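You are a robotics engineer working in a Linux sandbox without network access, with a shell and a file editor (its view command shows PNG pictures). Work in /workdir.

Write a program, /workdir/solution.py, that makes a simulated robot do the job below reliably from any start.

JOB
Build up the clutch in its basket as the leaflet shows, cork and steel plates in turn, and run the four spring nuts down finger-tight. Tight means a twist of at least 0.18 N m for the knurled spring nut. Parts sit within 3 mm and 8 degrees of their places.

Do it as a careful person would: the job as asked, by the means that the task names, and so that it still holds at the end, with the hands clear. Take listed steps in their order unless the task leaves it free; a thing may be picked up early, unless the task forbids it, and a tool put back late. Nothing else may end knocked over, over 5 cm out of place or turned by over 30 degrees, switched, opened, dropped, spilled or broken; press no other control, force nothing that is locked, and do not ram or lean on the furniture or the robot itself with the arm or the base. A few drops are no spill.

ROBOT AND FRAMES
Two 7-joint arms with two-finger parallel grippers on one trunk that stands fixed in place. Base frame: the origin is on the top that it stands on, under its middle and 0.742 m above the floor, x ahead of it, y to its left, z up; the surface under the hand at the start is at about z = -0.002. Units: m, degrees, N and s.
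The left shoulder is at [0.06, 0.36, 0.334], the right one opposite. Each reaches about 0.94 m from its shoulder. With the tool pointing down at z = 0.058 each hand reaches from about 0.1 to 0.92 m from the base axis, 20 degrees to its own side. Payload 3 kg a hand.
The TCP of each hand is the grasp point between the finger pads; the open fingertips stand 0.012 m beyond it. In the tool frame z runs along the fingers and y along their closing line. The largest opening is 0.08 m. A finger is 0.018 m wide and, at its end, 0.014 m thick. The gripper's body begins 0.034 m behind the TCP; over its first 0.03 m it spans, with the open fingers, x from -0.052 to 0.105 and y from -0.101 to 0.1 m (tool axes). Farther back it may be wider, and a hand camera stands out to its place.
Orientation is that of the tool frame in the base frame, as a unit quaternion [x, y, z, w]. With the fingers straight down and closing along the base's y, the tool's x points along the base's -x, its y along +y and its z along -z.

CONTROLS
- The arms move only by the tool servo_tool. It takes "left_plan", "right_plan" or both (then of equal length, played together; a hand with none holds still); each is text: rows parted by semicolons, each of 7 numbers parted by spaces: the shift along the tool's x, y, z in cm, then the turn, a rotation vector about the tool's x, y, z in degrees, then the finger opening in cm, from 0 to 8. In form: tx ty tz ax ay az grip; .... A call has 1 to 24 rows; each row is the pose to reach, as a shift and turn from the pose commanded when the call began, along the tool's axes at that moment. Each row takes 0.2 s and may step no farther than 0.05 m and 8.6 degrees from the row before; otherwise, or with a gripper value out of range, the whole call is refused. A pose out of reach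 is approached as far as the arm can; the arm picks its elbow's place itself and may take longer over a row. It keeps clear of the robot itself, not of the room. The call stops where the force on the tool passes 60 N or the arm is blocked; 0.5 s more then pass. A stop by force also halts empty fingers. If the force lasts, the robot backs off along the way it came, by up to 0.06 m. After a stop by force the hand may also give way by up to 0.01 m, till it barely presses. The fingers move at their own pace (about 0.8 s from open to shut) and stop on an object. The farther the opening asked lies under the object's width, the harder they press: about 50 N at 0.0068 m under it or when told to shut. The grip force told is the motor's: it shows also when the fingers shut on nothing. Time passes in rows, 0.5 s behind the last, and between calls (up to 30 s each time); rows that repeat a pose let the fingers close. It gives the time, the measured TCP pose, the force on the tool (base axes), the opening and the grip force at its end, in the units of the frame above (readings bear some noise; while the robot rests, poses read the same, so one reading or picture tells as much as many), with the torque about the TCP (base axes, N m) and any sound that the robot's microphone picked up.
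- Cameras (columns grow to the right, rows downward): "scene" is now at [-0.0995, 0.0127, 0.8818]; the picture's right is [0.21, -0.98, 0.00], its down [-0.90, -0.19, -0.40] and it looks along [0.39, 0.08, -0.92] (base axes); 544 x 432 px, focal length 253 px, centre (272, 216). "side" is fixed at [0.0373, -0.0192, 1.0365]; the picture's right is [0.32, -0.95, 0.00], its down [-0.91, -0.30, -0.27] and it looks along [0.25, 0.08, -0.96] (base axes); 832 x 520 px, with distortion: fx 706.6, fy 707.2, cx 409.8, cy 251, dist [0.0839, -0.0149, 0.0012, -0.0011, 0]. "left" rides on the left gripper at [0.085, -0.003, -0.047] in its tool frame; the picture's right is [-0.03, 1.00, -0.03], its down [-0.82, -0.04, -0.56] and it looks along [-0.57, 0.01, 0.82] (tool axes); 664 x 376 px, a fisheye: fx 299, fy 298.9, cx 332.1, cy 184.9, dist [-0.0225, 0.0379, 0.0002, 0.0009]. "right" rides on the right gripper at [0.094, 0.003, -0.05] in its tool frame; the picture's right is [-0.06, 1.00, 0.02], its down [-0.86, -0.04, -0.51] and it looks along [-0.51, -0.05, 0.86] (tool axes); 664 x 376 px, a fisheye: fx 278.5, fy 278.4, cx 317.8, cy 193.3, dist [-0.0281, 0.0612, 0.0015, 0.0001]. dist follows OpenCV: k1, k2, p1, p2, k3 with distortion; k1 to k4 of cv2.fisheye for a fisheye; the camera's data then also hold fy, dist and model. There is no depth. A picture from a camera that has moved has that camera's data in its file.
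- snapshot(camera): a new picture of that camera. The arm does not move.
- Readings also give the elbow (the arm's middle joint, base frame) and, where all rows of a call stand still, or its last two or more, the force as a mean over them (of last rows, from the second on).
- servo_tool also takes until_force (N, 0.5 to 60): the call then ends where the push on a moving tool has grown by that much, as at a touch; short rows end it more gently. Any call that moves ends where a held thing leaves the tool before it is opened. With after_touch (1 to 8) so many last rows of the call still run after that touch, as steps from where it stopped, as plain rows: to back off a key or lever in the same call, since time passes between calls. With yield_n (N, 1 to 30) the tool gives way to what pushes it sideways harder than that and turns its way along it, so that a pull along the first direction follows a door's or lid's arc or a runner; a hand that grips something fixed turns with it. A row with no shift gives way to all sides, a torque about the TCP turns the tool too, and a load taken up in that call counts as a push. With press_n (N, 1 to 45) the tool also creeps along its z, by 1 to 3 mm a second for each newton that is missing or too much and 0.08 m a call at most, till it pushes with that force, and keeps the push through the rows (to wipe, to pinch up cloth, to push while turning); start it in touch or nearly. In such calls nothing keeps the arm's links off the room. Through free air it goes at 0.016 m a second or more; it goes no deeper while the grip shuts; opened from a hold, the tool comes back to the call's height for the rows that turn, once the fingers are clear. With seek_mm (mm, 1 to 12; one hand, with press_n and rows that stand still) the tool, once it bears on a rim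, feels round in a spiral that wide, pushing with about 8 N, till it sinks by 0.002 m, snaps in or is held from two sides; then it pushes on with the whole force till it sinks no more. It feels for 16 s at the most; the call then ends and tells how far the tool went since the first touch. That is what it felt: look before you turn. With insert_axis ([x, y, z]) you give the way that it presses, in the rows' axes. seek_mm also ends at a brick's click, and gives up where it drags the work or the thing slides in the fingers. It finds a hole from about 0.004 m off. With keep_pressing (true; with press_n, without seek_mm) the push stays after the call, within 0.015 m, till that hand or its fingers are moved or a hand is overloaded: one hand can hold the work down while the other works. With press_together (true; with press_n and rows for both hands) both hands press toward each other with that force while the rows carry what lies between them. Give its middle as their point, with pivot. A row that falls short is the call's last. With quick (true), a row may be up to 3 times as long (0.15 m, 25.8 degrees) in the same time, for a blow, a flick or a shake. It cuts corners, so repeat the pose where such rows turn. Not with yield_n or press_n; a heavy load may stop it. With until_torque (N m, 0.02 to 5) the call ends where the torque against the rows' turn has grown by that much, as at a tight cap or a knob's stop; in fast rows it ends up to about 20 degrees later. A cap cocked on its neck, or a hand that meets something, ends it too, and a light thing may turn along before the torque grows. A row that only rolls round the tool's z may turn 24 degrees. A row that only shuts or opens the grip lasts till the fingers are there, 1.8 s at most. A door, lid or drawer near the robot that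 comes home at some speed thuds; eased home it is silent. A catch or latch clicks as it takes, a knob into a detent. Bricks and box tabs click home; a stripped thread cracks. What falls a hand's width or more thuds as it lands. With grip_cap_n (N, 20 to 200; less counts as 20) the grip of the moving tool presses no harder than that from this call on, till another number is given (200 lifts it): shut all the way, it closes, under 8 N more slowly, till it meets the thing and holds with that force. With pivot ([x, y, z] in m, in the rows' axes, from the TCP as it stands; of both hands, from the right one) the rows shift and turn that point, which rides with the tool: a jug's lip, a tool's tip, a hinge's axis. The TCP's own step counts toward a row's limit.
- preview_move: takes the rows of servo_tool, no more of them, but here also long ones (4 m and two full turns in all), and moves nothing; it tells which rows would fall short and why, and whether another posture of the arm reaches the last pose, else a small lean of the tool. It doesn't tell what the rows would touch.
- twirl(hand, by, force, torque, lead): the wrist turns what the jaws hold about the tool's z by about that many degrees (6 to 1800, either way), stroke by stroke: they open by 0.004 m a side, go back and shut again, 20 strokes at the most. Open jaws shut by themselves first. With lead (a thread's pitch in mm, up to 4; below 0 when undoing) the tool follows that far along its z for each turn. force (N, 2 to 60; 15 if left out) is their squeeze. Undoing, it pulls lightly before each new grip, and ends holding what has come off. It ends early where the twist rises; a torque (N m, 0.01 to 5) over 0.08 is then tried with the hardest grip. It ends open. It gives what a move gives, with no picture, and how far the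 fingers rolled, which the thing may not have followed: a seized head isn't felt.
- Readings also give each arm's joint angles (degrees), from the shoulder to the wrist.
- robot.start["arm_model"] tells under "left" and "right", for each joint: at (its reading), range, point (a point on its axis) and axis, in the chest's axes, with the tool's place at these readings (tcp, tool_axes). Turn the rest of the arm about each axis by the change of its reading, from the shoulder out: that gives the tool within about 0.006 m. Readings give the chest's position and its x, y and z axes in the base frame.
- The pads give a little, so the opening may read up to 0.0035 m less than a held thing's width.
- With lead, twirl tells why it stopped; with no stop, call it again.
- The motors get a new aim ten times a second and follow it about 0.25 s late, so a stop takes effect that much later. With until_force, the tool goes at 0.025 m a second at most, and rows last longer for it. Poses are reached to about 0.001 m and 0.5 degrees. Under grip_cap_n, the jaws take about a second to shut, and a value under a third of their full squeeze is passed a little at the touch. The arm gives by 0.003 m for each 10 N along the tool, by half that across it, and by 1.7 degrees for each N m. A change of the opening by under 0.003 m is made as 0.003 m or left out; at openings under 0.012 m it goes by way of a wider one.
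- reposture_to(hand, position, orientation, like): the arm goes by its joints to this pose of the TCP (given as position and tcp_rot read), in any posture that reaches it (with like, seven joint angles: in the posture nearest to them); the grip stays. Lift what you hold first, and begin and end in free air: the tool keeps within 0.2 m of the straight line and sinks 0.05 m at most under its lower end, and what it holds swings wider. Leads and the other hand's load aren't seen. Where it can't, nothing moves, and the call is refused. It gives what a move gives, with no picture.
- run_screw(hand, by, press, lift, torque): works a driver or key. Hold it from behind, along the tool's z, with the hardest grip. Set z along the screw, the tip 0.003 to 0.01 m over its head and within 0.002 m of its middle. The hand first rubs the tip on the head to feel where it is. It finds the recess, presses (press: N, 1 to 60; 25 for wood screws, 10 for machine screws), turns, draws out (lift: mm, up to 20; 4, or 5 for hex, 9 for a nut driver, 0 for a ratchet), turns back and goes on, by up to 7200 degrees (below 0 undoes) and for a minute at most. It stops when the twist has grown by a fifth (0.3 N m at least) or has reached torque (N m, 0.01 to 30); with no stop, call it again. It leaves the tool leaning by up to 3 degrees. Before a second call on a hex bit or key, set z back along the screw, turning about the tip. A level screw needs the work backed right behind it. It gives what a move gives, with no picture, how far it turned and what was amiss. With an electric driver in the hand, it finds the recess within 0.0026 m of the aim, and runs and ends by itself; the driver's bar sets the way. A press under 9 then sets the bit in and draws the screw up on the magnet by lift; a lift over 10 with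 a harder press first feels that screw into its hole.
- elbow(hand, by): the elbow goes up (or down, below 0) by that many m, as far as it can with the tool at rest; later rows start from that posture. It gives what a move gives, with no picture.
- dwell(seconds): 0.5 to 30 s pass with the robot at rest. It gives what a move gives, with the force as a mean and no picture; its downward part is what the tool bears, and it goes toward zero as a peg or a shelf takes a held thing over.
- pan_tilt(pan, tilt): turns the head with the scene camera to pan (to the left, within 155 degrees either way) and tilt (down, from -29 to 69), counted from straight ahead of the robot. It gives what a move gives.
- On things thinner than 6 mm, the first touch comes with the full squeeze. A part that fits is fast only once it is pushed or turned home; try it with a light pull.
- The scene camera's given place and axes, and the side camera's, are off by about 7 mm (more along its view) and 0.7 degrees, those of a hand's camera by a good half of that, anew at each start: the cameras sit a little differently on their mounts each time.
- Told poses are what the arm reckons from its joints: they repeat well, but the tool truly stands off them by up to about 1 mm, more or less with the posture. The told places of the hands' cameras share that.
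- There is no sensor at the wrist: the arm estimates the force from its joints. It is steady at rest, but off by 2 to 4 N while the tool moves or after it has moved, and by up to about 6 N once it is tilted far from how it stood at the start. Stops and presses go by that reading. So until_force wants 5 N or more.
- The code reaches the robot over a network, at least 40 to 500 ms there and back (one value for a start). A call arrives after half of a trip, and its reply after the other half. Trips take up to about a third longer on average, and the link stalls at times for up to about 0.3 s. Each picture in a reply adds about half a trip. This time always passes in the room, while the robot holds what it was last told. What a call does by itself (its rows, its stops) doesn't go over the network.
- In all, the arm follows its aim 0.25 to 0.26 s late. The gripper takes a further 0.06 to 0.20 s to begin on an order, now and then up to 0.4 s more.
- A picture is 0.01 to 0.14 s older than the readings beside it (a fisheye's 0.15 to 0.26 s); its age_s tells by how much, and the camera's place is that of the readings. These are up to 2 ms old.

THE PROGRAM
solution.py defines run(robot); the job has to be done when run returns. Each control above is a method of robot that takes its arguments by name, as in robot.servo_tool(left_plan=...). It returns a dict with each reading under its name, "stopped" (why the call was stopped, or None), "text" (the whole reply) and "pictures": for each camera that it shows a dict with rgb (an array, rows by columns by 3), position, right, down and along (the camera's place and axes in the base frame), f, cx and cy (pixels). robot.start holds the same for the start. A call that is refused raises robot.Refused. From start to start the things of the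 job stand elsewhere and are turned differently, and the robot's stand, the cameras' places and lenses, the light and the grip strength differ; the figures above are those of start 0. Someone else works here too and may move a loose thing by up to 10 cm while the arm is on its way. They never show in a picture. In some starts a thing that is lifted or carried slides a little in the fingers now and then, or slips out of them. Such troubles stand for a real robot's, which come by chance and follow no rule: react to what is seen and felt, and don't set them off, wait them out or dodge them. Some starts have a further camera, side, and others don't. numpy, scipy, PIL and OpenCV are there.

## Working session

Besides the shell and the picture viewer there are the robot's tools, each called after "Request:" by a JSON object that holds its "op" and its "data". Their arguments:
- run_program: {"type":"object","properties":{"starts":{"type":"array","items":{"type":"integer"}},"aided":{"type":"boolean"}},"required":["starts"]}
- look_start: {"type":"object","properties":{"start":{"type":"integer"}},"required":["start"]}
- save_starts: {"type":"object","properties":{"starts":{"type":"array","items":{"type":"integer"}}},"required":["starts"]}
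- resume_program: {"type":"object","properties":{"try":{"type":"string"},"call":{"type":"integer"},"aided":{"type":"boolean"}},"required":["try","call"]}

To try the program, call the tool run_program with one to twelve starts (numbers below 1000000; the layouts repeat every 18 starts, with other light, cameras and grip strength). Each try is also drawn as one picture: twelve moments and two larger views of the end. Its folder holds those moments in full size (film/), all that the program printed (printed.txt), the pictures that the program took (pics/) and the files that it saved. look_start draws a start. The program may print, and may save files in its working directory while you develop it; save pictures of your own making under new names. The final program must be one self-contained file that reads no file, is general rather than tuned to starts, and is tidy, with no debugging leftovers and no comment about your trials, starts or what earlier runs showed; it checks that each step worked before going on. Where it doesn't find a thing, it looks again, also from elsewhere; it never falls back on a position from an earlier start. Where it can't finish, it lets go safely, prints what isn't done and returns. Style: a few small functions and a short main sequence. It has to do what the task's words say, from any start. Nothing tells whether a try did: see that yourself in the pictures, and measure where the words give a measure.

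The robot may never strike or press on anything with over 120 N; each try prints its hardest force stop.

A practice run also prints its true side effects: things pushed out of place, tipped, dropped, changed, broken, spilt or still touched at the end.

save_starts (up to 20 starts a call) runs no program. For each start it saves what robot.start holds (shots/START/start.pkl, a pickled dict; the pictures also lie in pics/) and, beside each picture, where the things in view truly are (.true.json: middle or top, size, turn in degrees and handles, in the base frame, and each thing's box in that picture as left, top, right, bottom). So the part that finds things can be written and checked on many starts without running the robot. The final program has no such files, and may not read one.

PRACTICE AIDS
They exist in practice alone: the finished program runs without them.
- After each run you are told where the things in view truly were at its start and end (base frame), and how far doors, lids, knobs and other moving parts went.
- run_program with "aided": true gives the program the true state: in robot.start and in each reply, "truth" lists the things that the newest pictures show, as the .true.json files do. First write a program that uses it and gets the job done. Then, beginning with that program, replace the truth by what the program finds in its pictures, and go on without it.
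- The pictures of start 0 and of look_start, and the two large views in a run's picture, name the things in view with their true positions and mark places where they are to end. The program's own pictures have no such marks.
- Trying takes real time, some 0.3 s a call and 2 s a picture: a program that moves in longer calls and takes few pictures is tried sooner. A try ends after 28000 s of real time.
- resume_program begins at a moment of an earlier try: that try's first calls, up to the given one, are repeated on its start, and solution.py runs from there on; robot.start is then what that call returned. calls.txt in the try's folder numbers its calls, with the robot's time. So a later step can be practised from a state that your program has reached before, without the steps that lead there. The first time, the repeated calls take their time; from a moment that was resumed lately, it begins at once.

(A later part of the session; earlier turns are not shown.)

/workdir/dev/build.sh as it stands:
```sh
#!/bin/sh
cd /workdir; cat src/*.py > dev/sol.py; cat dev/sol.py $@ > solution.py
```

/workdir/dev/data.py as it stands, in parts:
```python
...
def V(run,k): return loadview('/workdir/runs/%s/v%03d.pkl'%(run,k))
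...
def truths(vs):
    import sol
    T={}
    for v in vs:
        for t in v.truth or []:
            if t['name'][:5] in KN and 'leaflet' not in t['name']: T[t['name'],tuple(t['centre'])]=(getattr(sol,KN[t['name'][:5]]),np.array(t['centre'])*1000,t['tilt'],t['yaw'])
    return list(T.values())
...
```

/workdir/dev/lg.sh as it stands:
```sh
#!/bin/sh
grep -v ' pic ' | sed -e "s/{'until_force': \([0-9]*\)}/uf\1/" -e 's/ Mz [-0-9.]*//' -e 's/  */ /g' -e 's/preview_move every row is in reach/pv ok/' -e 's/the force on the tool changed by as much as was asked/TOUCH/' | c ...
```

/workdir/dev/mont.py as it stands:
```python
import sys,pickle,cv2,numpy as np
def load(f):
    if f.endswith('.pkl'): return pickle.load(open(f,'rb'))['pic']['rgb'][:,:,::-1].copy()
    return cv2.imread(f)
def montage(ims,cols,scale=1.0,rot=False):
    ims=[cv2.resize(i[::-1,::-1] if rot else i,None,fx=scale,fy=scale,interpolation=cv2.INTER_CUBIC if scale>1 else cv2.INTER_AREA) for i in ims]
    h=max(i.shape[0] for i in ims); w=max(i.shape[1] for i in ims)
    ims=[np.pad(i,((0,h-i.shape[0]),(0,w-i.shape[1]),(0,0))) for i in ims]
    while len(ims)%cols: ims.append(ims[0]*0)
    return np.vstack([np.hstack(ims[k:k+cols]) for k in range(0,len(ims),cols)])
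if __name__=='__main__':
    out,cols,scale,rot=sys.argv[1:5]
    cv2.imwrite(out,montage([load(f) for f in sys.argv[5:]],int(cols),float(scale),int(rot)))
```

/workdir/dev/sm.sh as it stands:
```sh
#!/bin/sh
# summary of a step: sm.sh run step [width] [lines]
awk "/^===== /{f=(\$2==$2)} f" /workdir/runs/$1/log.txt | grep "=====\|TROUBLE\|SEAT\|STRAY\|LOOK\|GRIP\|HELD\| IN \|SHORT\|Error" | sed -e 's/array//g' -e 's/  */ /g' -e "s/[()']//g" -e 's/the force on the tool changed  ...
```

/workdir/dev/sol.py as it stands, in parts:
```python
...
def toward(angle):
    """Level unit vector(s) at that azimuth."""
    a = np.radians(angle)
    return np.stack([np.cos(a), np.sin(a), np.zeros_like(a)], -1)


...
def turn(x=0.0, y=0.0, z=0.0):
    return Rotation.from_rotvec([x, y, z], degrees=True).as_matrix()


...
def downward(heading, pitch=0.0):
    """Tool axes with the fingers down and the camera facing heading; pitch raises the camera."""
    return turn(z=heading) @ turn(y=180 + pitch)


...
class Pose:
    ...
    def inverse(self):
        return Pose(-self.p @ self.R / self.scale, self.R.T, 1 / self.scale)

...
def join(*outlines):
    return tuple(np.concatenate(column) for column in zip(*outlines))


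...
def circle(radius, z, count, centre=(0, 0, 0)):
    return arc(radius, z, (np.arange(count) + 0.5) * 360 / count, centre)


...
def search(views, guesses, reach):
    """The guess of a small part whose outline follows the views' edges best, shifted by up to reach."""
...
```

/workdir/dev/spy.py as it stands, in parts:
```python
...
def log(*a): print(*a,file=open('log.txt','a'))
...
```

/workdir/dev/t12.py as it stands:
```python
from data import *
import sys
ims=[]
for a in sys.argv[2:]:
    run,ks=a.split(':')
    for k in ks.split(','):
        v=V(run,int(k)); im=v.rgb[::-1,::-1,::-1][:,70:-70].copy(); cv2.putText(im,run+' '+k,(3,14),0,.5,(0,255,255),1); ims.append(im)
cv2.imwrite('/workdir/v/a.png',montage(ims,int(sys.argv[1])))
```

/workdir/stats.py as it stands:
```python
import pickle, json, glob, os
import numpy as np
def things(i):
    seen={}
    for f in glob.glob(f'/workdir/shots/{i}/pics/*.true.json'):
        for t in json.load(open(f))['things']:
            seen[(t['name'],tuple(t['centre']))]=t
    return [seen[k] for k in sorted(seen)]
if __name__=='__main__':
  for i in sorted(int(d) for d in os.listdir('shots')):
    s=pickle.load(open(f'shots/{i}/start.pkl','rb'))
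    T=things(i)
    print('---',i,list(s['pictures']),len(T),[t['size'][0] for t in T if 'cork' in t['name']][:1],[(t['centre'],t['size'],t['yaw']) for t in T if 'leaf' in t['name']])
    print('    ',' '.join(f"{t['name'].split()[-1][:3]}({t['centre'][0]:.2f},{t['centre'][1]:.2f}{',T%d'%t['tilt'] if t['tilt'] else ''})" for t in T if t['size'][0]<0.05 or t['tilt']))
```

```bash
cd /workdir; ls runs | grep 021; awk '/^===== /{f=($2==7)} f' runs/021_start17/log.txt | sh dev/lg.sh 210 | head -60
```

```text
021_start0
021_start10
021_start12
021_start15
021_start17
021_start2
021_start21
021_start37
021_start4
021_start7
===== 7 spring
 #1065 t2117 servo l [265.8 50.7 190.1] h-0.1 [-0.11 0.11] F [-1.6, -1.1, 0.4] w79.9 0.0 [ 43 -16 15 160 7 36 51] 
 #1066 t2122 servo l [378.1 274.2 630.9] h-45.0 [-0.09 -0.21] F [-1.1, 0.8, 2.1] w79.9 0.1 [ 43 -35 -16 105 -10 108 -18] 
 #1067 t2124 repos l [379.7 275.2 629.8] h-45.0 [-0.04 -0.11] F [-2.2, -0.9, 2.3] w79.9 0.0 [ 15 -32 0 105 0 107 -30] 
 #1068 pv ok
 #1069 t2130 servo r [219.4 4.6 114.3] h139.8 [0.25 0.03] F [1.2, -1.2, 0.6] w79.9 0.2 [ 48 2 18 157 -2 21 -72] 
 #1071 pv ok
 #1072 t2135 servo r [203.5 4.4 114.1] h39.9 [ 0.25 -0.03] F [1.8, 0.1, 1.1] w79.9 0.0 [ 50 1 18 158 -1 21 30] 
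 #1074 pv ok
 #1075 t2141 servo r [218.9 15.5 113.1] h-160.7 [ 0.02 -0.11] F [1.3, 1.3, 1.4] w79.9 0.2 [ 41 3 25 155 -4 22 -130] 
 #1076 t2143 servo r [219. 16.5 113.2] h-140.1 [ 0.04 -0.11] F [2.0, 0.7, 1.6] w79.9 0.1 [ 40 4 26 155 -4 22 -150] 
 fit spring_outline 3 [ 0.29 -0.05 -0.37] [-0. -0. 0.06] 0.55
 #1078 pv ok
 #1079 t2149 servo r [212.9 12.4 113.3] h63.9 [ 0.28 12.35] F [1.9, 0.3, 0.3] w79.9 0.0 [ 47 6 20 147 -3 39 6] 
 #1080 t2151 servo r [211.3 10.9 113.7] h30.1 [-0.04 14.74] F [2.2, 0.2, -0.1] w79.9 0.0 [ 46 6 19 148 10 39 26] 
 #1081 t2154 servo r uf12 [211.5 10.7 47.2] h30.2 [ 0.03 14.89] F [2.6, -0.3, 1.1] w24.3 0.1 [ 52 17 13 147 9 29 26] 
 fit spring_outline 1 [ 0.1 -0.36 -0.01] [-0. -0. 0.] 0.63
 #1083 t2156 servo r uf12 [212. 11.2 39. ] h29.8 [-0.39 14.88] F [1.6, 0.2, -0.1] w24.3 0.0 [ 51 19 13 146 10 28 26] TOUCH 
TROUBLE stopped in row 1 (right hand): TOUCH; the commanded pose now lies on the row's line, as far along as the tool got
 #1084 t2158 servo r [211. 11.1 113.4] h29.8 [-0.25 14.8 ] F [2.0, 0.9, 0.4] w24.3 0.0 [ 50 6 15 148 12 39 26] 
 #1085 pv ok
 #1086 t2161 servo r [245.1 43. 112.4] h80.2 [-0.15 0.18] F [2.0, 0.0, -0.2] w79.4 0.1 [ 48 8 17 148 -5 24 -11] 
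 #1088 pv ok
 #1089 t2165 servo r [256. 49.1 112.8] h160.0 [-0.19 0.27] F [3.2, 0.1, 1.7] w79.4 0.0 [ 37 10 26 146 -11 26 -88] 
 #1091 pv ok
 #1092 t2171 servo r [236.9 52. 113. ] h0.2 [0.23 0.34] F [2.2, 0.2, 1.0] w79.4 0.1 [ 56 8 10 147 -3 25 69] 
 #1093 t2172 servo r [237. 52.7 113.8] h-0.0 [ 0.11 -0.11] F [1.2, 0.9, 1.0] w79.4 0.0 [ 56 8 10 147 -4 25 70] 
 fit spring_outline 3 [-0. 0.25 1.4 ] [ 0. -0. 0.] 0.17
 #1095 pv ok
 #1096 t2176 servo r [275.4 40.2 113.2] h80.2 [-0.07 0.09] F [2.1, 0.3, 0.2] w79.4 0.2 [ 46 9 14 146 -5 25 -15] 
 #1098 pv ok
 #1099 t2180 servo r [286. 46.7 113.1] h160.0 [ 0.09 -0.13] F [1.5, 0.5, 1.4] w79.4 0.1 [ 34 11 25 144 -11 26 -92] 
 #1101 pv ok
 #1102 t2187 servo r [266.4 50.3 113.1] h-0.3 [0. 0.11] F [2.0, 0.1, 0.9] w79.4 0.0 [ 56 10 7 145 -3 25 65] 
 #1103 t2188 servo r [266.5 50.2 113.1] h0.0 [0. 0.11] F [2.2, 0.1, 0.9] w79.4 0.1 [ 55 10 7 145 -3 25 65] 
 #1105 pv ok
 #1106 t2194 servo r [265.5 98. 113.3] h159.1 [0.18 0.32] F [1.6, -0.1, 0.0] w79.4 0.0 [ 37 16 27 137 -16 29 -82] 
 #1107 t2196 servo r [265.6 109.6 113.4] h-159.8 [0. 0.] F [1.1, -0.5, 1.5] w79.4 0.2 [ 30 20 34 134 -21 31 -119] 
 #1109 t2197 servo r [265.5 110. 190.2] h-159.9 [0. 0.] F [1.7, 1.4, 0.0] w79.4 0.1 [ 25 8 42 134 -8 40 -128] 
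 #1110 t2203 servo r [ 355.6 -231.2 237.5] h41.1 [-0.21 17.62] F [1.9, 0.6, 1.7] w79.4 0.0 [ -4 -25 30 154 8 65 -23] 
 #1111 t2205 servo r [ 379.4 -320.4 250.7] h-0.1 [ 0.24 21.9 ] F [2.1, 2.3, 0.4] w79.4 0.1 [-17 -22 23 150 9 72 -2] 
 #1113 t2206 servo r [ 379.4 -320.2 250.8] h0.0 [ 0.22 21.79] F [2.3, 2.3, 0.4] w79.4 0.1 [-17 -22 23 150 9 72 -2] 
 #1114 t2210 servo r [ 339.8 -199.8 219.9] h-69.8 [-0.11 9.87] F [1.0, -0.5, 1.2] w79.4 0.1 [-11 -39 41 165 44 54 64] 
 #1115 t2211 repos r [ 340.1 -199.8 219.8] h-69.7 [-0.12 9.87] F [0.2, -0.6, 1.0] w79.4 0.0 [ 0 -34 30 166 35 50 70] 
 #1117 t2212 servo r [ 340.2 -199.9 219.9] h-69.7 [-0.12 9.87] F [0.4, -0.8, 1.0] w79.4 0.1 [ 0 -34 30 166 36 50 70] 
 #1118 t2215 servo r [300.6 -79.7 250.6] h-0.4 [-0.07 15.17] F [3.3, 0.5, 0.9] w79.4 0.1 [ 14 -21 30 149 23 63 29] 
 #1120 t2216 servo r [300.7 -79.8 250.6] h-0.5 [-0.05 15.06] F [3.5, 0.5, 0.6] w79.4 0.1 [ 14 -21 30 149 23 63 29] 
 #1121 t2222 servo r [330. -30.2 199.6] h150.0 [-0.03 4.76] F [1.4, -0.3, 1.2] w79.4 0.0 [ 30 -9 22 151 -2 37 -96] 
 #1123 t2223 servo r [330.1 -30.2 199.7] h149.8 [-0.02 4.75] F [1.2, -0.4, 1.3] w79.4 0.0 [ 30 -9 22 151 -2 37 -96] 
 #1124 t2226 servo r [300.8 -0.2 220.2] h90.0 [-0.08 0.08] F [1.8, -1.3, 0.7] w79.4 0.1 [ 28 -11 28 148 8 42 -39] 
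 #1126 t2228 servo r [300.8 -0.2 220.1] h90.2 [-0.08 0.08] F [1.8, -1.2, 0.7] w79.4 0.0 [ 28 -11 28 148 8 42 -40] 
 #1127 t2230 servo r [280.1 199.9 220.4] h89.9 [0.01 9.9 ] F [1.9, 0.2, 0.6] w79.4 0.1 [ 40 24 33 105 -18 65 -9] 
 #1128 t2232 repos r [279.8 200.4 220.2] h90.0 [ 0. 10.07] F [2.8, 0.5, 0.3] w79.4 0.1 [ 74 21 -4 105 -2 63 -20] 
 #1130 t2234 servo r [279.8 200.1 220. ] h90.0 [ 0.08 10.15] F [2.3, 0.2, 1.1] w79.4 0.1 [ 74 21 -4 105 -2 63 -20] 
 #1131 t2237 servo r [329.9 -30.1 159.7] h-0.1 [ -0.13 -14.93] F [0.8, -1.1, 0.2] w79.4 0.2 [ 63 -4 -13 155 -34 22 81] 
 #1133 t2239 servo r [329.8 -29.9 159.8] h0.0 [ 0. -14.93] F [0.8, -1.1, 0.4] w79.4 0.0 [ 63 -4 -13 155 -34 22 81] 
 #1134 t2242 servo r [279.9 -50.6 149.5] h45.2 [-0.05 5.19] F [2.5, 0.3, 0.9] w79.4 0.1 [ 72 -6 -19 156 -2 35 10] 
 #1136 t2243 servo r [280.1 -50.6 149.5] h45.1 [-0.05 5.19] F [2.2, 0.5, 1.0] w79.4 0.1 [ 72 -6 -19 156 -2 35 10] 
 #1137 t2246 servo r [280.3 -50.3 149.8] h-45.0 [-0. 5.09] F [1.9, -0.8, 0.3] w79.4 0.1 [ 68 -8 -15 160 7 27 92] 
 #1139 t2248 servo r [279.7 -50.3 189.9] h-45.0 [-0. 5.09] F [0.8, 1.0, 0.7] w79.4 0.1 [ 66 -15 -13 159 3 35 96] 
```

```bash
cd /workdir/dev; sh build.sh; cat > t22.py <<'E'
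from data import *
import sol,os
for d in sorted(glob.glob('/workdir/runs/'+sys.argv[1])):
    S={k:sol.Pose(*v) for k,v in pickle.load(open(d+'/state.pkl','rb')).items()}
    print(os.path.basename(d),S['B'].p,round(S['B'].heading),S['B'].scale)
    step=0
    for l in open(d+'/log.txt'):
        if l.startswith('====='): step=l.split()[1]
        if "until_force': 1" in l and 'stopped' in l:
            m=re.search(r"#(\d+) t\d+ servo (\w) \{.*?\} \[(.*?)\] h(\S+) \[(.*?)\].* w(\S+)",l)
            p=np.array(m[3].split(),float); ln=np.array(m[5].split(),float)
            P=sol.Pose(p,sol.downward(float(m[4]))@sol.turn(*ln)); B=S['left' if m[2]=='l' else 'right']
            st=P.inverse()(B([sol.POST_CIRCLE*sol.toward(a)+76*sol.UP for a in range(0,360,90)]))
            print(' ',step,m[1],m[2],p.round(),m[4],ln.round(),m[6],' '.join(str(s.round().astype(int).tolist()) for s in st[np.argsort(abs(st[:,0]))][:3]), 'LEFT' if 'left the tool' in l else '')
E
python3 t22.py '021*'
```

```text
021_start0 [246.5   72.07  -2.08] -1 1.0062890557001882
021_start10 [282.98  75.88  -9.38] 5 1.072102093804115
021_start12 [296.21  32.75  -2.61] -181 1.0848756801301915
021_start15 [268.44  83.69  -4.52] -182 1.0626646405053415
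021_start17 [276.67  50.2   -6.61] -184 1.0526462895709026
021_start2 [261.98  27.92  -6.38] -184 1.020730890052255
021_start21 [268.61  65.15  -2.27] 4 1.0799063090136152
021_start37 [261.72  15.1   -0.47] 2 1.0140417515430253
021_start4 [283.48  10.53  -3.08] -187 1.013515076872709
021_start7 [259.75  82.85  -9.47] -181 1.033309951453812
```

```bash
cd /workdir/dev; sed -i "s/and 'stopped' in l:/and ('as was asked' in l or 'limit' in l):/" t22.py; python3 t22.py '021*'
```

```text
021_start0 [246.5   72.07  -2.08] -1 1.0062890557001882
021_start10 [282.98  75.88  -9.38] 5 1.072102093804115
021_start12 [296.21  32.75  -2.61] -181 1.0848756801301915
  8 1062 l [281.   7.  88.] -79.9 [ 0. 42.] as [7, 49, 18] [-10, 13, 2] [16, -11, 26] 
  8 1163 l [280.   5.  86.] 50.2 [-0. 42.] as [-10, -13, 0] [-13, 29, -3] [-42, -17, -29] 
  8 1370 l [282.   7.  89.] -79.9 [-0. 42.] as [7, 48, 18] [-11, 13, 2] [15, -11, 26] 
  8 1472 l [281.   6.  87.] 49.9 [-0. 42.] as [-10, -13, 1] [-13, 29, -1] [-41, -17, -27] 
021_start15 [268.44  83.69  -4.52] -182 1.0626646405053415
021_start17 [276.67  50.2   -6.61] -184 1.0526462895709026
  7 1083 r [212.  11.  39.] 29.8 [-0. 15.] as [-40, 19, -46] [-48, -22, -48] [-80, 26, -56] 
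  7 1289 r [212.  11.  39.] 29.8 [-0. 15.] as [-40, 19, -46] [-48, -22, -48] [-80, 26, -56] 
021_start2 [261.98  27.92  -6.38] -184 1.020730890052255
021_start21 [268.61  65.15  -2.27] 4 1.0799063090136152
021_start37 [261.72  15.1   -0.47] 2 1.0140417515430253
  6 828 r [292. -62.  31.] 146.8 [0. 0.] as [-43, -64, -46] [-50, -25, -46] [-82, -71, -46] 
  6 932 r [293. -61.  30.] 147.2 [-0.  0.] as [-43, -64, -46] [-51, -25, -46] [-83, -71, -46] 
  6 1038 r [292. -61.  30.] 146.2 [0. 0.] as [-44, -64, -46] [-51, -25, -46] [-83, -70, -46] 
  6 1144 r [292. -61.  30.] 147.2 [0. 0.] as [-43, -64, -46] [-50, -25, -46] [-82, -71, -46] 
  6 1249 r [279. -53.  56.] -33.0 [0. 0.] as [28, 64, -21] [35, 25, -21] [67, 71, -21] 
  6 1351 r [288. -59.  55.] 57.5 [-0.  0.] as [-26, 45, -21] [-33, 85, -20] [-65, 38, -21] 
021_start4 [283.48  10.53  -3.08] -187 1.013515076872709
  7 1269 r [248. -50.  28.] 58.3 [-0.  0.] as [-45, -10, -45] [-58, 27, -45] [-82, -23, -45] 
  7 1371 r [248. -49.  28.] 58.0 [ 0. -0.] as [-44, -11, -45] [-58, 27, -46] [-82, -24, -45] 
  7 1472 r [247. -50.  28.] 58.9 [-0. -0.] as [-45, -11, -45] [-59, 27, -45] [-82, -25, -45] 
  7 1574 r [248. -49.  28.] 57.7 [0. 0.] as [-44, -10, -46] [-58, 28, -46] [-82, -23, -46] 
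  7 1675 r [249. -49.  28.] 58.7 [ 0. -0.] as [-44, -10, -46] [-58, 27, -46] [-81, -24, -45] 
021_start7 [259.75  82.85  -9.47] -181 1.033309951453812
  11 1798 l [326. 121.  23.] -150.1 [-0. -0.] as [-52, 15, -45] [-62, -24, -45] [-91, 25, -45] 
  11 2009 l [326. 120.  23.] -150.3 [-0. -0.] as [-52, 15, -45] [-62, -25, -45] [-91, 25, -45] 
```

```bash
cd /workdir; grep -A1 -B2 '#1249 \|#1351 ' runs/021_start37/log.txt | sh dev/lg.sh 250; sh dev/sm.sh 021_start37 6 150 40; cd dev; python3 - <<'E'
from data import *
import sol
for k in (150,190,230,262):
    try:
        v=V('021_start37',k); print(k,[(t[0].name[:8],t[1].round().astype(int).tolist(),t[2]) for t in truths([v]) if not t[0].marks])
    except Exception as e: print(e)
E
```

```text
 #1247 t2298 servo r [279. -64.3 116.8] h1.0 [0.11 0.23] F [-0.9, 1.6, 2.8] w80.0 0.1 [ 24 -3 31 162 5 21 49] 
 #1248 t2300 servo r [279.3 -52.7 116.9] h-33.0 [-0.08 0.14] F [-0.7, 2.4, 2.4] w80.0 0.1 [ 22 -2 33 160 3 21 85] 
 #1249 t2304 servo r uf12 [279.2 -53.3 55.5] h-33.0 [0. 0.] F [-0.7, 2.3, 2.5] w16.3 0.1 [ 25 13 23 158 -27 11 107] TOUCH 
TROUBLE stopped in row 3 (right hand): TOUCH; the commanded pose now lies on the row's line, as far along as the tool got
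--
 #1349 pv ok
 #1350 t2479 servo r [287.7 -59.2 116.5] h57.4 [0.26 0.01] F [-1.2, 2.3, 1.6] w80.0 0.0 [ 37 -2 16 160 0 21 -5] 
 #1351 t2482 servo r uf12 [288. -58.8 55.3] h57.5 [-0.41 0.04] F [-2.1, -0.1, 7.1] w28.3 0.0 [ 39 12 11 159 -11 10 3] TOUCH 
TROUBLE stopped in row 3 (right hand): TOUCH; the commanded pose now lies on the row's line, as far along as the tool got
===== 6 thrust button
 LOOK pic 164 thrus [448 -76 7] t90 s12.2 -> thrus [448 -75 8] t90 s11.7 [button, [-1.24, 0.38, 0.41], 90]
 GRIP thrus [448 -75 8] t90 s11.7 w7.0 [-0.15 0.26 6.91] h-179.8 ax[57.3 0.16] s1.014
 LOOK pic 168 thrus [384 -44 7] t90 s20.0 -> thrus [382 -43 8] t90 s10.5 [button, [0.06, 0.05, 0.13], 90]
 GRIP thrus [382 -43 8] t90 s10.5 w7.0 [-0.04 0.39 6.83] h0.0 ax[-57.3 -0.01] s1.014
 HELD thrust button pic 170 [0. 0.26 6.79] h0.0 ax[-57.3 -0.01] s1.014 [button, [ 0.15, -0.2 , 0.7 ], 45]
TROUBLE the TEST drop
 SEAT 6 pic 173 False []
 LOOK pic 198 thrus [287 -59 8] t90 s9.5 -> thrus [288 -59 7] t90 s14.7 [button, [-0.84, -0.35, 0.7 ], 90]
TROUBLE stopped in row 1 right hand: TOUCH
 SEAT 6 pic 202 False []
 LOOK pic 227 thrus [287 -59 8] t90 s10.7 -> thrus [288 -59 9] t90 s12.5 [button, [-1.13, -0.46, -0.85], 90]
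TROUBLE stopped in row 1 right hand: TOUCH
 SEAT 6 pic 231 False []
 LOOK pic 256 thrus [287 -59 7] t90 s11.0 -> thrus [288 -59 8] t90 s12.9 [button, [-0.7 , -0.4 , 0.25], 90]
TROUBLE stopped in row 1 right hand: TOUCH
 SEAT 6 pic 260 False []
 LOOK pic 285 thrus [287 -59 7] t90 s10.7 -> thrus [288 -59 8] t90 s12.4 [button, [-0.77, -0.44, 0.41], 90]
TROUBLE stopped in row 1 right hand: TOUCH
 SEAT 6 pic 289 False []
 LOOK pic 314 thrus [287 -59 8] t90 s11.1 -> thrus [288 -59 8] t90 s14.2 [button, [-0.99, -0.46, 0.47], 90]
TROUBLE stopped in row 3 right hand: TOUCH
 SEAT 6 pic 317 False []
 LOOK pic 342 thrus [287 -59 7] t90 s10.0 -> thrus [288 -58 9] t90 s10.9 [button, [-1.03, -0.65, -0.51], 90]
TROUBLE stopped in row 3 right hand: TOUCH
150 [('thrust b', [447, -75, 8], 90), ('spring', [484, -11, 6], 90), ('spring', [396, 112, 9], 0), ('spring', [294, -146, 24], 0), ('spring', [154, -119, 9], 0), ('spring n', [431, -35, 4], 0), ('spring n', [331, -71, 4], 0), ('spring n', [514, -233, 4], 0), ('spring n', [220, -74, 4], 0)]
190 [('thrust b', [287, -59, 8], 90), ('spring', [484, -11, 6], 90), ('spring', [396, 112, 9], 0), ('spring', [294, -146, 24], 0), ('spring', [154, -119, 9], 0), ('spring n', [431, -35, 4], 0), ('spring n', [353, -78, 4], 0), ('spring n', [514, -233, 4], 0), ('spring n', [220, -74, 4], 0)]
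230 [('thrust b', [287, -59, 8], 90), ('spring', [484, -11, 6], 90), ('spring', [396, 112, 9], 0), ('spring', [294, -146, 24], 0), ('spring', [154, -119, 9], 0), ('spring n', [431, -35, 4], 0), ('spring n', [353, -78, 4], 0), ('spring n', [514, -233, 4], 0), ('spring n', [220, -74, 4], 0)]
262 [('thrust b', [287, -59, 8], 90), ('spring', [484, -11, 6], 90), ('spring', [396, 112, 9], 0), ('spring', [294, -146, 24], 0), ('spring', [154, -119, 9], 0), ('spring n', [431, -35, 4], 0), ('spring n', [353, -78, 4], 0), ('spring n', [514, -233, 4], 0), ('spring n', [220, -74, 4], 0)]
```

```bash
cd /workdir; python3 - <<'E'
import re,glob,numpy as np
n=0
for f in sorted(glob.glob('runs/02*/log.txt')):
    for l in open(f):
        if 'until_force' in l:
            j=re.findall(r'\[([-\d ]+)\]',l)
            j=[x for x in j if len(x.split())==7]
            if j and int(j[0].split()[5])<=12:
                n+=1
                if n%3==0 and n<70: print(f[5:16],re.sub(' +',' ',l)[:175].replace("{'until_force': ",'uf'))
print(n)
E
grep -n '1249\|1351' runs/021_start37/calls.txt | cut -c1-400 | head; cat runs/021_start37/printed.txt | head
```

```text
020_start0/  #262 t501 servo l uf7} [383.5 416.7 27.5] h1.6 [0. 0.] F [-0.1, -0.3, -0.1] Mz -0.07 w26.6 0.0 [ 4 16 -4 163 40 2 -38] 

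020_start0/  #352 t672 servo l uf12} [384.3 412.7 41.3] h1.1 [0.11 0. ] F [0.9, 0.3, -0.6] Mz -0.18 w27.2 0.0 [ 3 11 -6 166 22 3 -24] 

020_start0/  #392 t743 servo l uf7} [215.4 42.3 53.8] h-45.0 [-0.27 0.24] F [-0.3, 0.5, 0.1] Mz 0.07 w12.8 49.6 [ 91 11 -21 162 24 9 2] the force on the tool changed by as m
020_start1/  #212 t424 servo r uf7} [ 386.5 -297.3 28.2] h100.9 [-0.1 0.23] F [0.2, -0.7, 0.7] Mz 0.19 w23.5 0.1 [ 21 15 -3 164 25 1 -108] 

020_start1/  #347 t674 servo l uf12} [385.6 183.6 50.8] h-33.2 [ 0.11 -0.03] F [1.9, 0.2, -0.7] Mz 0.07 w35.0 0.0 [ 33 12 -3 160 5 8 -9] 

020_start1/  #568 t1130 servo r uf7} [ 293.2 -144.9 36.1] h89.8 [0. 0.] F [0.1, 0.6, 0.7] Mz 0.21 w24.9 0.1 [ 44 12 0 168 4 0 -50] 

020_start1/  #712 t1551 servo r uf12} [330.6 -70.6 29.2] h90.1 [-0. 0.] F [0.5, -0.5, 0.9] Mz 0.11 w25.5 0.0 [ 46 19 0 154 -2 7 -42] 

020_start1/  #846 t2330 servo r uf7} [ 513.9 -232.9 15. ] h-0.1 [ -0.13 -14.95] F [-0.4, -0.1, -0.6] Mz 0.4 w25.2 0.0 [ 30 30 -18 146 -28 -10 44] 

020_start1/  #860 t2357 servo r uf12} [259.2 42.5 98.2] h92.1 [ -0.14 -14.7 ] F [1.0, -1.0, -0.5] Mz 0.3 w15.1 59.8 [ 16 15 41 154 -16 3 -22] 

020_start1/  #866 t2371 servo r uf7} [260.1 44. 91.8] h92.0 [ -0.23 -14.96] F [-0.3, -1.2, -0.3] Mz 0.24 w15.1 60.3 [ 19 16 38 154 -17 2 -21] the force on the tool changed b
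020_start1/  #978 t2601 servo l uf12} [380.1 70.4 29.2] h-90.2 [ 0.08 -0.41] F [-0.6, 0.6, 3.3] Mz 0.01 w15.1 60.1 [ 26 22 12 148 -20 11 -33] 

020_start21  #213 t350 servo r uf12} [ 392.4 -231.7 40.8] h86.8 [-0.16 0. ] F [-0.4, 0.2, 1.3] Mz 0.24 w24.6 0.1 [ 28 13 -4 162 12 6 -74] 

020_start21  #226 t376 servo r uf7} [ 393.5 -230.9 26.4] h86.6 [-0.16 0. ] F [0.4, -2.6, 4.2] Mz 0.26 w14.0 37.9 [ 28 17 -3 160 16 3 -77] 

020_start21  #348 t576 servo l uf7} [230.7 98.1 54.7] h-131.7 [ 0.89 -0.86] F [-0.3, -0.6, -0.1] Mz 0.06 w16.8 38.0 [ 59 6 0 169 12 5 -84] the force on the tool changed by a
020_start21  #378 t619 servo l uf7} [269.4 65.7 59.7] h-131.2 [ 0.26 -0.01] F [0.2, -0.9, -0.6] Mz -0.05 w27.2 38.7 [ 48 9 6 162 -5 9 -73] 

020_start21  #527 t853 servo l uf7} [393.5 98.8 20.6] h-110.0 [ 0.07 -0.09] F [1.2, 1.0, 0.4] Mz 0.02 w24.4 0.0 [ 38 22 0 149 1 8 -72] 

020_start21  #608 t970 servo l uf7} [267.2 94.5 67.4] h-56.2 [0.05 0.1 ] F [0.7, 0.0, -0.2] Mz -0.08 w15.7 28.3 [ 48 5 3 166 -1 9 -3] the force on the tool changed by as muc
021_start0/  #684 t1453 servo l uf12} [213. 39.8 69.6] h-45.8 [1.02 0.07] F [-0.1, -0.3, -1.5] Mz 0.1 w26.6 0.1 [ 48 6 14 164 -4 10 21] 

021_start0/  #693 t1470 servo l uf7} [212.1 39.1 55.1] h-45.9 [0.96 0.21] F [0.0, 0.1, 0.5] Mz -0.07 w15.4 50.1 [ 49 10 13 163 -9 8 24] the force on the tool changed by as m
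021_start10  #671 t1417 servo l uf12} [386.1 460.5 34.7] h9.1 [ 0.13 -0.22] F [0.5, 0.1, -1.0] Mz 0.05 w28.2 0.1 [ 4 15 -11 162 40 5 -38] 

021_start10  #1252 t2729 servo r uf12} [ 346.5 -219.9 37.3] h109.5 [ 0.58 -0.97] F [-0.8, 1.0, -3.0] Mz -0.05 w16.5 56.4 [ 31 12 2 167 32 0 -108] 

021_start10  #1410 t3042 servo r uf7} [ 474.8 -225.1 20.1] h94.9 [-0.16 -0.01] F [-0.7, -0.9, -1.7] Mz 0.01 w24.3 0.1 [ 21 23 -2 147 5 10 -81] 

021_start10  #1548 t3329 servo l uf7} [313.5 110.9 72.7] h-41.2 [ 0.11 -0.04] F [2.3, 0.1, -1.5] Mz 0.07 w13.8 56.0 [ 51 6 -5 163 3 11 1] the force on the tool changed by as
339
646:646 1249.2 s servo_tool
647:647 1249.4 s snapshot
1249:1249 2303.7 s servo_tool
1351:1351 2482.3 s servo_tool
Stopped: stopped in row 3 (right hand): the force on the tool changed by as much as was asked; the commanded pose now lies on the row's line, as far along as the tool got. Not done: thrust button, spring, spring, spring, spring, spring nut, spring nut, spring nut, spring nut.
10 troubles
```

```bash
cd /workdir/dev; python3 t12.py 3 021_start37:312,313,314,315,316,317
```

```text
(no output)
```

View /workdir/v/a.png

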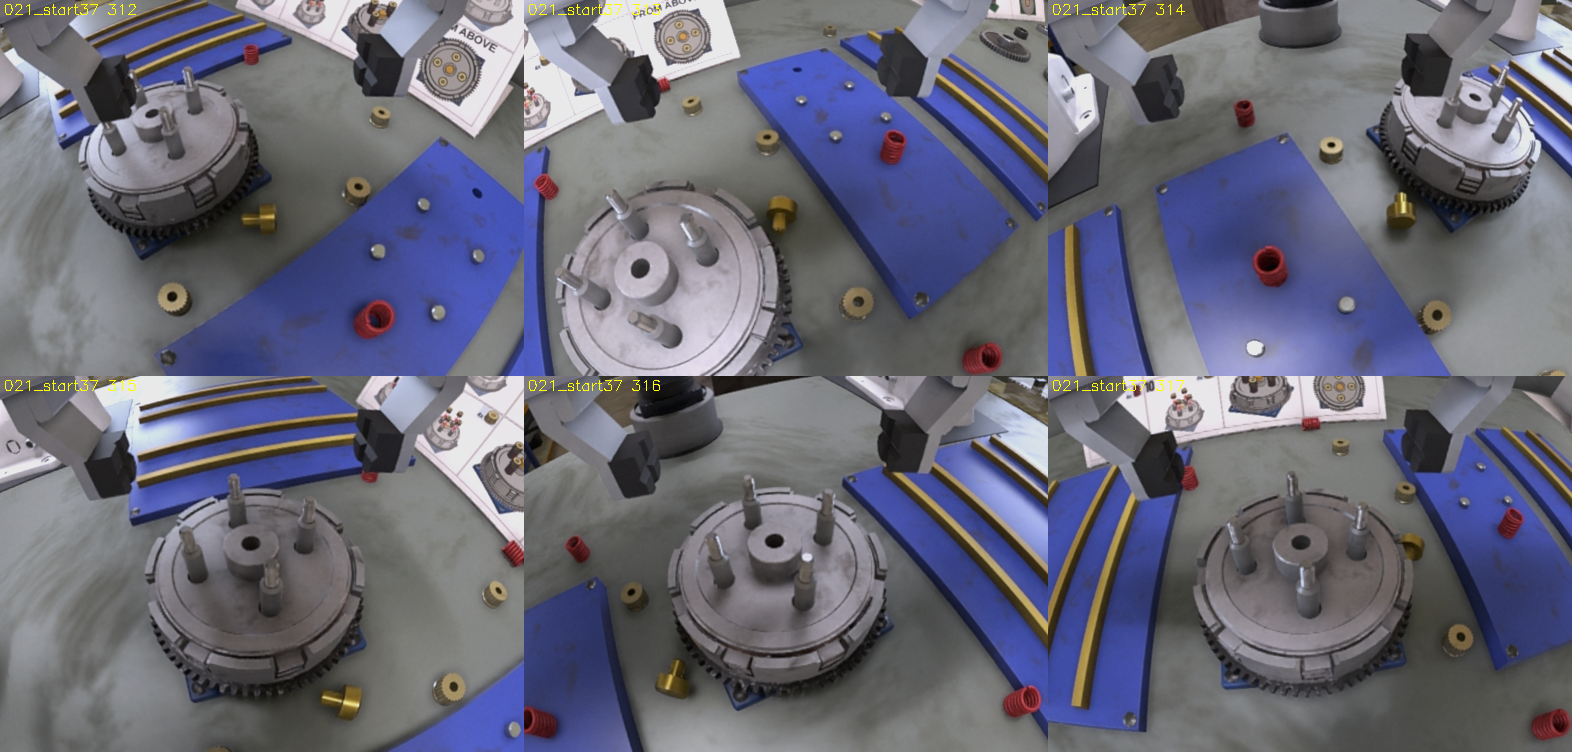

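```bash
cd /workdir/dev; cat > t23.py <<'E'
from data import *
import sol,os
M=np.full((20,24),99.)
for d in sorted(glob.glob('/workdir/runs/02*')):
    if not os.path.exists(d+'/state.pkl'): continue
    S={k:sol.Pose(*v) for k,v in pickle.load(open(d+'/state.pkl','rb')).items()}
    for l in open(d+'/log.txt'):
        m=re.search(r"#(\d+) t\d+ servo (\w) (?:\{.*?\})? \[(.*?)\] h(\S+) \[(.*?)\]",l)
        if m:
            p=np.array(m[3].split(),float); ln=np.array(m[5].split(),float)
            if p[2]>80: continue
            P=sol.Pose(p,sol.downward(float(m[4]))@sol.turn(*ln)); B=S['left' if m[2]=='l' else 'right']
            st=P.inverse()(B(np.r_[[sol.POST_CIRCLE*sol.toward(a)+76*sol.UP for a in range(0,360,90)],sol.circle(54,44,48)[0]]))
            for x,y,z in st:
                i,j=int((x+85)//10),int((y+120)//10)
                if 0<=i<20 and 0<=j<24: M[i,j]=min(M[i,j],z)
print('    ',' '.join('%3d'%abs(j*10-115) for j in range(24)))
for i in range(20): print('%4d'%(i*10-80),' '.join('%3d'%-z if z<-10 else '  .' for z in M[i]))
E
python3 t23.py
```

```text
     115 105  95  85  75  65  55  45  35  25  15   5   5  15  25  35  45  55  65  75  85  95 105 115
 -80  60  20  12  43  54  30  36  46  30  54  30  15  16  35  60  57  27  61  62  32  28  71  49  39
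 -70  12  20  13  13  28  28  33  24  60  59  29  61  20  76  61  47  46  47  27  32  28  62  37  13
 -60   .  13  20   .  58  28  33  54  13  70  23  47  54  54  45  27  44  25  60  28  32  45  37  28
 -50  58  13  61  20  28  27  28  47  45  47  23  45  46  45  28  41  43  30  28  28  33  11  36  29
 -40   .   .  13   .  28  46  24  28  31  32  45  45  28  45  38  61  28  14  30  29  29  35  37  52
 -30  14   .  13  13  28  24  20  20  20  22  28  33  34  25  12  13  20  28  28  28  28  15  38  39
 -20  24  24  24  28  28  26  13  13  26  26  18  28  28  28  28  28  28  28  25  26  24   .  32  40
 -10  30  30  28  28  24  13  13  13  13  13  11  13  13  13  13  13   .   .   .   .  25  31  33  36
   0  28  28  30  27   .   .   .   .   .   .   .  12  12   .   .   .   .   .   .  15  18  31  47  27
  10  28  22  15  30  27   .   .  10   .   .   .   .   .   .   .   .   .   .   .  15  30  33  67   .
  20  61  21  22  22  30  25  22   .  26  25  18   .   .  17  26  20   .   .  25  27  31  32  68  44
  30  28  28  28  28  30  28  24  24  24  11   .   .   .   .  10   .  27  27  27   .  31  27  69  27
  40  13  29  29  29  30  29   .   .  22  24  24   .  10  12  20  27  27   .  20   .  33  17  17  45
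  50  29  24  64  11  55  28  29  29  10  22  24   .   .   .   .  27   .   .  20  17  52  60  27  27
  60  28  44  22  61  31  28  28  59  29  22   .  24  11   .  27  27   .  17  20   .  27  36  37  23
  70  24  54  61  59  31  27  16  55  29  22   .  24   .   .  27  26  26  60  26  20  27  36  39  40
  80  24  55   .  31  28  14  61  28  29  22   .  24  13  26  27   .  17   .  26  52  23   .  38  59
  90  39  31  31  28   .  15  16  28   .  29   .  26  26   .  27  17  17  25  25  27  26  26  60  41
 100  47  61  46  61  55  30  28  28  59  29   .  26   .   .  27  59  25  25  60  27  20  26  27  28
 110  24  28  50  30  59  30  30  30  30  29  26  26  15  17  17  27  24  17  17  26  20  26  20  28
```

```bash
cd /workdir; for f in runs/02*/log.txt; do grep -B3 "TROUBLE.*slipped out" $f | grep -B0 "servo\|TROUBLE" | awk -v f=$(echo $f | cut -c6-16) '{a[NR]=$0} /TROUBLE/{print f, a[NR-1], $3}' | sed -e 's/  */ /g' -e "s/{'until_force': /uf/" -e 's/ h[-0-9.]* \[.*\] w/ w/' -e 's/ F \[.*Mz [-0-9.]*//' -e 's/\[[-0-9 ]*\] //' | cut -c1-170; done; grep -c GRIP runs/021*/log.txt | tr '\n' ' '
```

```text
020_start0/ #185 t355 servo r [243.3 148.3 114.8] h-176.4 [ 0.24 -0.45] w0.0 34.1 the held thing left the tool cork
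020_start1/ #277 t539 servo r [384.3 188.2 117.6] h147.2 [ 0.08 -0.14] w0.0 40.9 the held thing left the tool pressure
020_start1/ #406 t807 servo r [ 351.3 -109.4 330.2] h80.8 [0.09 0.07] w0.0 41.2 the held thing left the tool ['heard: thud'] thrust
020_start4/ #154 t266 servo l [ 289.5 -171.7 113.9] h-63.8 [-0.22 -0.13] w0.0 45.0 the held thing left the tool steel
021_start0/ #236 t482 servo r [265.4 218.1 96.4] h162.9 [11.91 -3.42] w0.0 38.0 the held thing left the tool cork
021_start0/ #348 t718 servo r [264.7 219.2 94.9] h161.5 [12.42 -3.77] w0.0 38.7 the held thing left the tool cork
021_start0/ #462 t957 servo r [285.8 119.3 143.9] h134.2 [ 2.12 -1.77] w1.9 50.2 the force on the tool passed its limit at 63 N (the readings are from after the stop) cor
021_start10 #363 t765 servo r [227.3 122.3 130.1] h52.0 [-0.63 -1.07] w0.0 4.7 the force on the tool passed its limit at 63 N (the readings are from after the stop) cork
021_start10 #399 t847 servo l [ 253.9 -227.9 101.2] h-100.2 [ 0.07 -0.09] w0.0 39.1 the held thing left the tool steel
021_start10 -- steel
021_start10 #1698 t3674 servo l [327. 109.4 109.5] h-110.4 [-1.46 -0.31] w0.0 42.8 the held thing left the tool steel
021_start17 #237 t464 servo r uf12} [307.9 12.4 88.6] h40.2 [ 0.4 -0.1] w0.0 46.4 the held thing left the tool cork
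021_start17 #669 t1370 servo l uf15} [435.3 209.1 55.8] h-50.8 [-0.1 -0.21] w0.0 44.3 the held thing left the tool pressure
021_start4/ #167 t315 servo l [ 284.2 -309.3 109. ] h-106.6 [-0.32 0.05] w0.0 50.1 the held thing left the tool steel
021_start4/ #392 t736 servo l [ 293.3 -198.7 109. ] h-136.8 [-0.26 0.02] w0.0 49.9 the held thing left the tool steel
021_start4/ #540 t1018 servo l [390.9 250.9 113.5] h10.1 [-0.31 -0.37] w0.0 50.1 the held thing left the tool cork
021_start7/ #223 t453 servo l uf15} [314.8 160.9 33.2] h-126.2 [ 7.23 10.36] w0.0 29.6 the held thing left the tool cork
runs/021_start0/log.txt:7 runs/021_start10/log.txt:15 runs/021_start12/log.txt:14 runs/021_start15/log.txt:9 runs/021_start17/log.txt:13 runs/021_start2/log.txt:10 runs/021_start21/log.txt:6 runs/021_start37/log.txt:11 runs/021_start4/log.txt:14 runs/021_start7/log.txt:38 
```

```bash
cd /workdir; for s in 11 12 13 14; do sh dev/sm.sh 021_start7 $s 140 40 | grep -v "HELD\|GRIP"; done; cat stats.py | head -20
```

```text
===== 11 spring nut
 LOOK pic 397 nut [326 120 -4] t0 s18.7 -> nut [326 120 -4] t0 s13.3 [nut, [-0.22, -0.18, -0.13], 0]
TROUBLE something is in the way beside the spring nut
 SEAT 11 pic 401 False []
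 LOOK pic 426 nut [326 120 -4] t0 s18.4 -> nut [326 120 -4] t0 s11.3 [nut, [-0.33, -0.14, 0.17], 0]
TROUBLE stopped in row 1 left hand: TOUCH
 SEAT 11 pic 430 False []
 LOOK pic 455 nut [326 120 -4] t0 s18.5 -> nut [326 120 -4] t0 s12.0 [nut, [-0.06, -0.06, -0.2 ], 0]
TROUBLE something is in the way beside the spring nut
 SEAT 11 pic 459 False []
 LOOK pic 484 nut [326 120 -4] t0 s18.8 -> nut [326 120 -4] t0 s11.5 [nut, [-0.34, -0.01, 0.1 ], 0]
TROUBLE stopped in row 1 left hand: TOUCH
 SEAT 11 pic 488 False []
 LOOK pic 513 nut [326 120 -4] t0 s18.7 -> nut [326 120 -4] t0 s11.8 [nut, [-0.29, -0.17, -0.06], 0]
 IN [27.64 0.69 69.54] h-134.7 ax[-0.09 0.11] s1.000
 SEAT 11 pic 518 True [nut, [-0.13, -0.37, -0.51], 0]
 SEAT 11 pic 521 True [nut, [-0.13, -0.37, -0.51], 0]
TROUBLE the nut does not come tight
 SEAT 11 pic 525 True [nut, [-0.13, -0.37, -5.51], 0]
 SEAT 11 pic 528 True [nut, [-0.13, -0.37, -5.51], 0]
 SEAT 11 pic 532 True [nut, [-0.13, -0.37, -0.34], 0]
===== 12 spring nut
 LOOK pic 535 nut [391 86 -4] t0 s18.6 -> nut [391 85 -4] t0 s18.8 [nut, [-0.42, -0.2 , -0.19], 0]
TROUBLE the TEST drop
 SEAT 12 pic 539 False []
 LOOK pic 564 nut [365 86 -4] t0 s17.3 -> nut [366 87 -3] t0 s20.1 [nut, [-0.81, -0.83, -0.7 ], 0]
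TROUBLE the TEST drop
 SEAT 12 pic 568 False []
 LOOK pic 593 nut [357 87 -4] t0 s16.9 -> nut [357 86 -4] t0 s19.1 [nut, [0.19, 0.12, 0. ], 0]
 IN [-27.88 0.7 69.39] h-104.9 ax[0.1 0.19] s1.000
 SEAT 12 pic 598 True [nut, [-0.36, -0.32, -0.51], 0]
 SEAT 12 pic 601 True [nut, [-0.36, -0.32, -0.51], 0]
 SEAT 12 pic 605 True [nut, [-0.36, -0.32, -0.34], 0]
===== 13 spring nut
 LOOK pic 608 nut [386 130 -3] t0 s12.9 -> nut [386 131 -4] t0 s19.8 [nut, [-0.35, 0.41, -0.34], 0]
TROUBLE the TEST drop
 SEAT 13 pic 612 False []
 LOOK pic 637 nut [370 111 -4] t0 s17.7 -> nut [370 111 -3] t0 s21.8 [nut, [-0.1 , -0.37, -0.61], 0]
 IN [-0.06 27.12 69.35] h-150.2 ax[0.3 0.06] s1.000
 SEAT 13 pic 642 True [nut, [-0.22, -0.23, -0.51], 0]
 SEAT 13 pic 645 True [nut, [-0.22, -0.23, -0.51], 0]
 SEAT 13 pic 649 True [nut, [-0.22, -0.23, -0.34], 0]
===== 14 spring nut
 LOOK pic 652 nut [169 -77 -4] t0 s16.4 -> nut [169 -77 -4] t0 s19.9 [nut, [ 0.2 , -0.27, -0.15], 0]
TROUBLE the TEST drop
 SEAT 14 pic 656 False []
 LOOK pic 681 nut [202 -69 12] t0 s28.3 -> nut [202 -69 12] t0 s28.1 [nut, [-0.66, -0.94, -0.63], 0]
 IN [ -0.2 -28.56 69.38] h165.0 ax[-0.18 0.32] s1.000
 SEAT 14 pic 686 True [nut, [-0.27, -0.47, -0.51], 0]
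 SEAT 14 pic 689 True [nut, [-0.27, -0.47, -0.51], 0]
TROUBLE the nut does not come tight
 SEAT 14 pic 693 True [nut, [-0.27, -0.47, -5.51], 0]
 SEAT 14 pic 696 True [nut, [-0.27, -0.47, -5.51], 0]
 SEAT 14 pic 700 True [nut, [-0.27, -0.47, -0.34], 0]
import pickle, json, glob, os
import numpy as np
def things(i):
    seen={}
    for f in glob.glob(f'/workdir/shots/{i}/pics/*.true.json'):
        for t in json.load(open(f))['things']:
            seen[(t['name'],tuple(t['centre']))]=t
    return [seen[k] for k in sorted(seen)]
if __name__=='__main__':
  for i in sorted(int(d) for d in os.listdir('shots')):
    s=pickle.load(open(f'shots/{i}/start.pkl','rb'))
    T=things(i)
    print('---',i,list(s['pictures']),len(T),[t['size'][0] for t in T if 'cork' in t['name']][:1],[(t['centre'],t['size'],t['yaw']) for t in T if 'leaf' in t['name']])
    print('    ',' '.join(f"{t['name'].split()[-1][:3]}({t['centre'][0]:.2f},{t['centre'][1]:.2f}{',T%d'%t['tilt'] if t['tilt'] else ''})" for t in T if t['size'][0]<0.05 or t['tilt']))
```

Request:
{"op": "save_starts", "data": {"starts": [40,48,51,53,55,58,66,69,71,73,76,84,87,89,91,109,127,145,163,181]}}

```text
shots/40: start.pkl, pics/000_scene.true.json, pics/000_right.true.json, pics/000_left.true.json, pics/000_side.true.json
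shots/48: start.pkl, pics/000_scene.true.json, pics/000_right.true.json, pics/000_left.true.json, pics/000_side.true.json
shots/51: start.pkl, pics/000_scene.true.json, pics/000_right.true.json, pics/000_left.true.json, pics/000_side.true.json
shots/53: start.pkl, pics/000_scene.true.json, pics/000_right.true.json, pics/000_left.true.json, pics/000_side.true.json
shots/55: start.pkl, pics/000_scene.true.json, pics/000_right.true.json, pics/000_left.true.json, pics/000_side.true.json
shots/58: start.pkl, pics/000_scene.true.json, pics/000_right.true.json, pics/000_left.true.json, pics/000_side.true.json
shots/66: start.pkl, pics/000_scene.true.json, pics/000_right.true.json, pics/000_left.true.json, pics/000_side.true.json
shots/69: start.pkl, pics/000_scene.true.json, pics/000_right.true.json, pics/000_left.true.json, pics/000_side.true.json
shots/71: start.pkl, pics/000_scene.true.json, pics/000_right.true.json, pics/000_left.true.json, pics/000_side.true.json
shots/73: start.pkl, pics/000_scene.true.json, pics/000_right.true.json, pics/000_left.true.json, pics/000_side.true.json
shots/76: start.pkl, pics/000_scene.true.json, pics/000_right.true.json, pics/000_left.true.json, pics/000_side.true.json
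shots/84: start.pkl, pics/000_scene.true.json, pics/000_right.true.json, pics/000_left.true.json, pics/000_side.true.json
shots/87: start.pkl, pics/000_scene.true.json, pics/000_right.true.json, pics/000_left.true.json, pics/000_side.true.json
shots/89: start.pkl, pics/000_scene.true.json, pics/000_right.true.json, pics/000_left.true.json, pics/000_side.true.json
shots/91: start.pkl, pics/000_scene.true.json, pics/000_right.true.json, pics/000_left.true.json, pics/000_side.true.json
shots/109: start.pkl, pics/000_scene.true.json, pics/000_right.true.json, pics/000_left.true.json, pics/000_side.true.json
shots/127: start.pkl, pics/000_scene.true.json, pics/000_right.true.json, pics/000_left.true.json, pics/000_side.true.json
shots/145: start.pkl, pics/000_scene.true.json, pics/000_right.true.json, pics/000_left.true.json, pics/000_side.true.json
shots/163: start.pkl, pics/000_scene.true.json, pics/000_right.true.json, pics/000_left.true.json, pics/000_side.true.json
shots/181: start.pkl, pics/000_scene.true.json, pics/000_right.true.json, pics/000_left.true.json, pics/000_side.true.json
```

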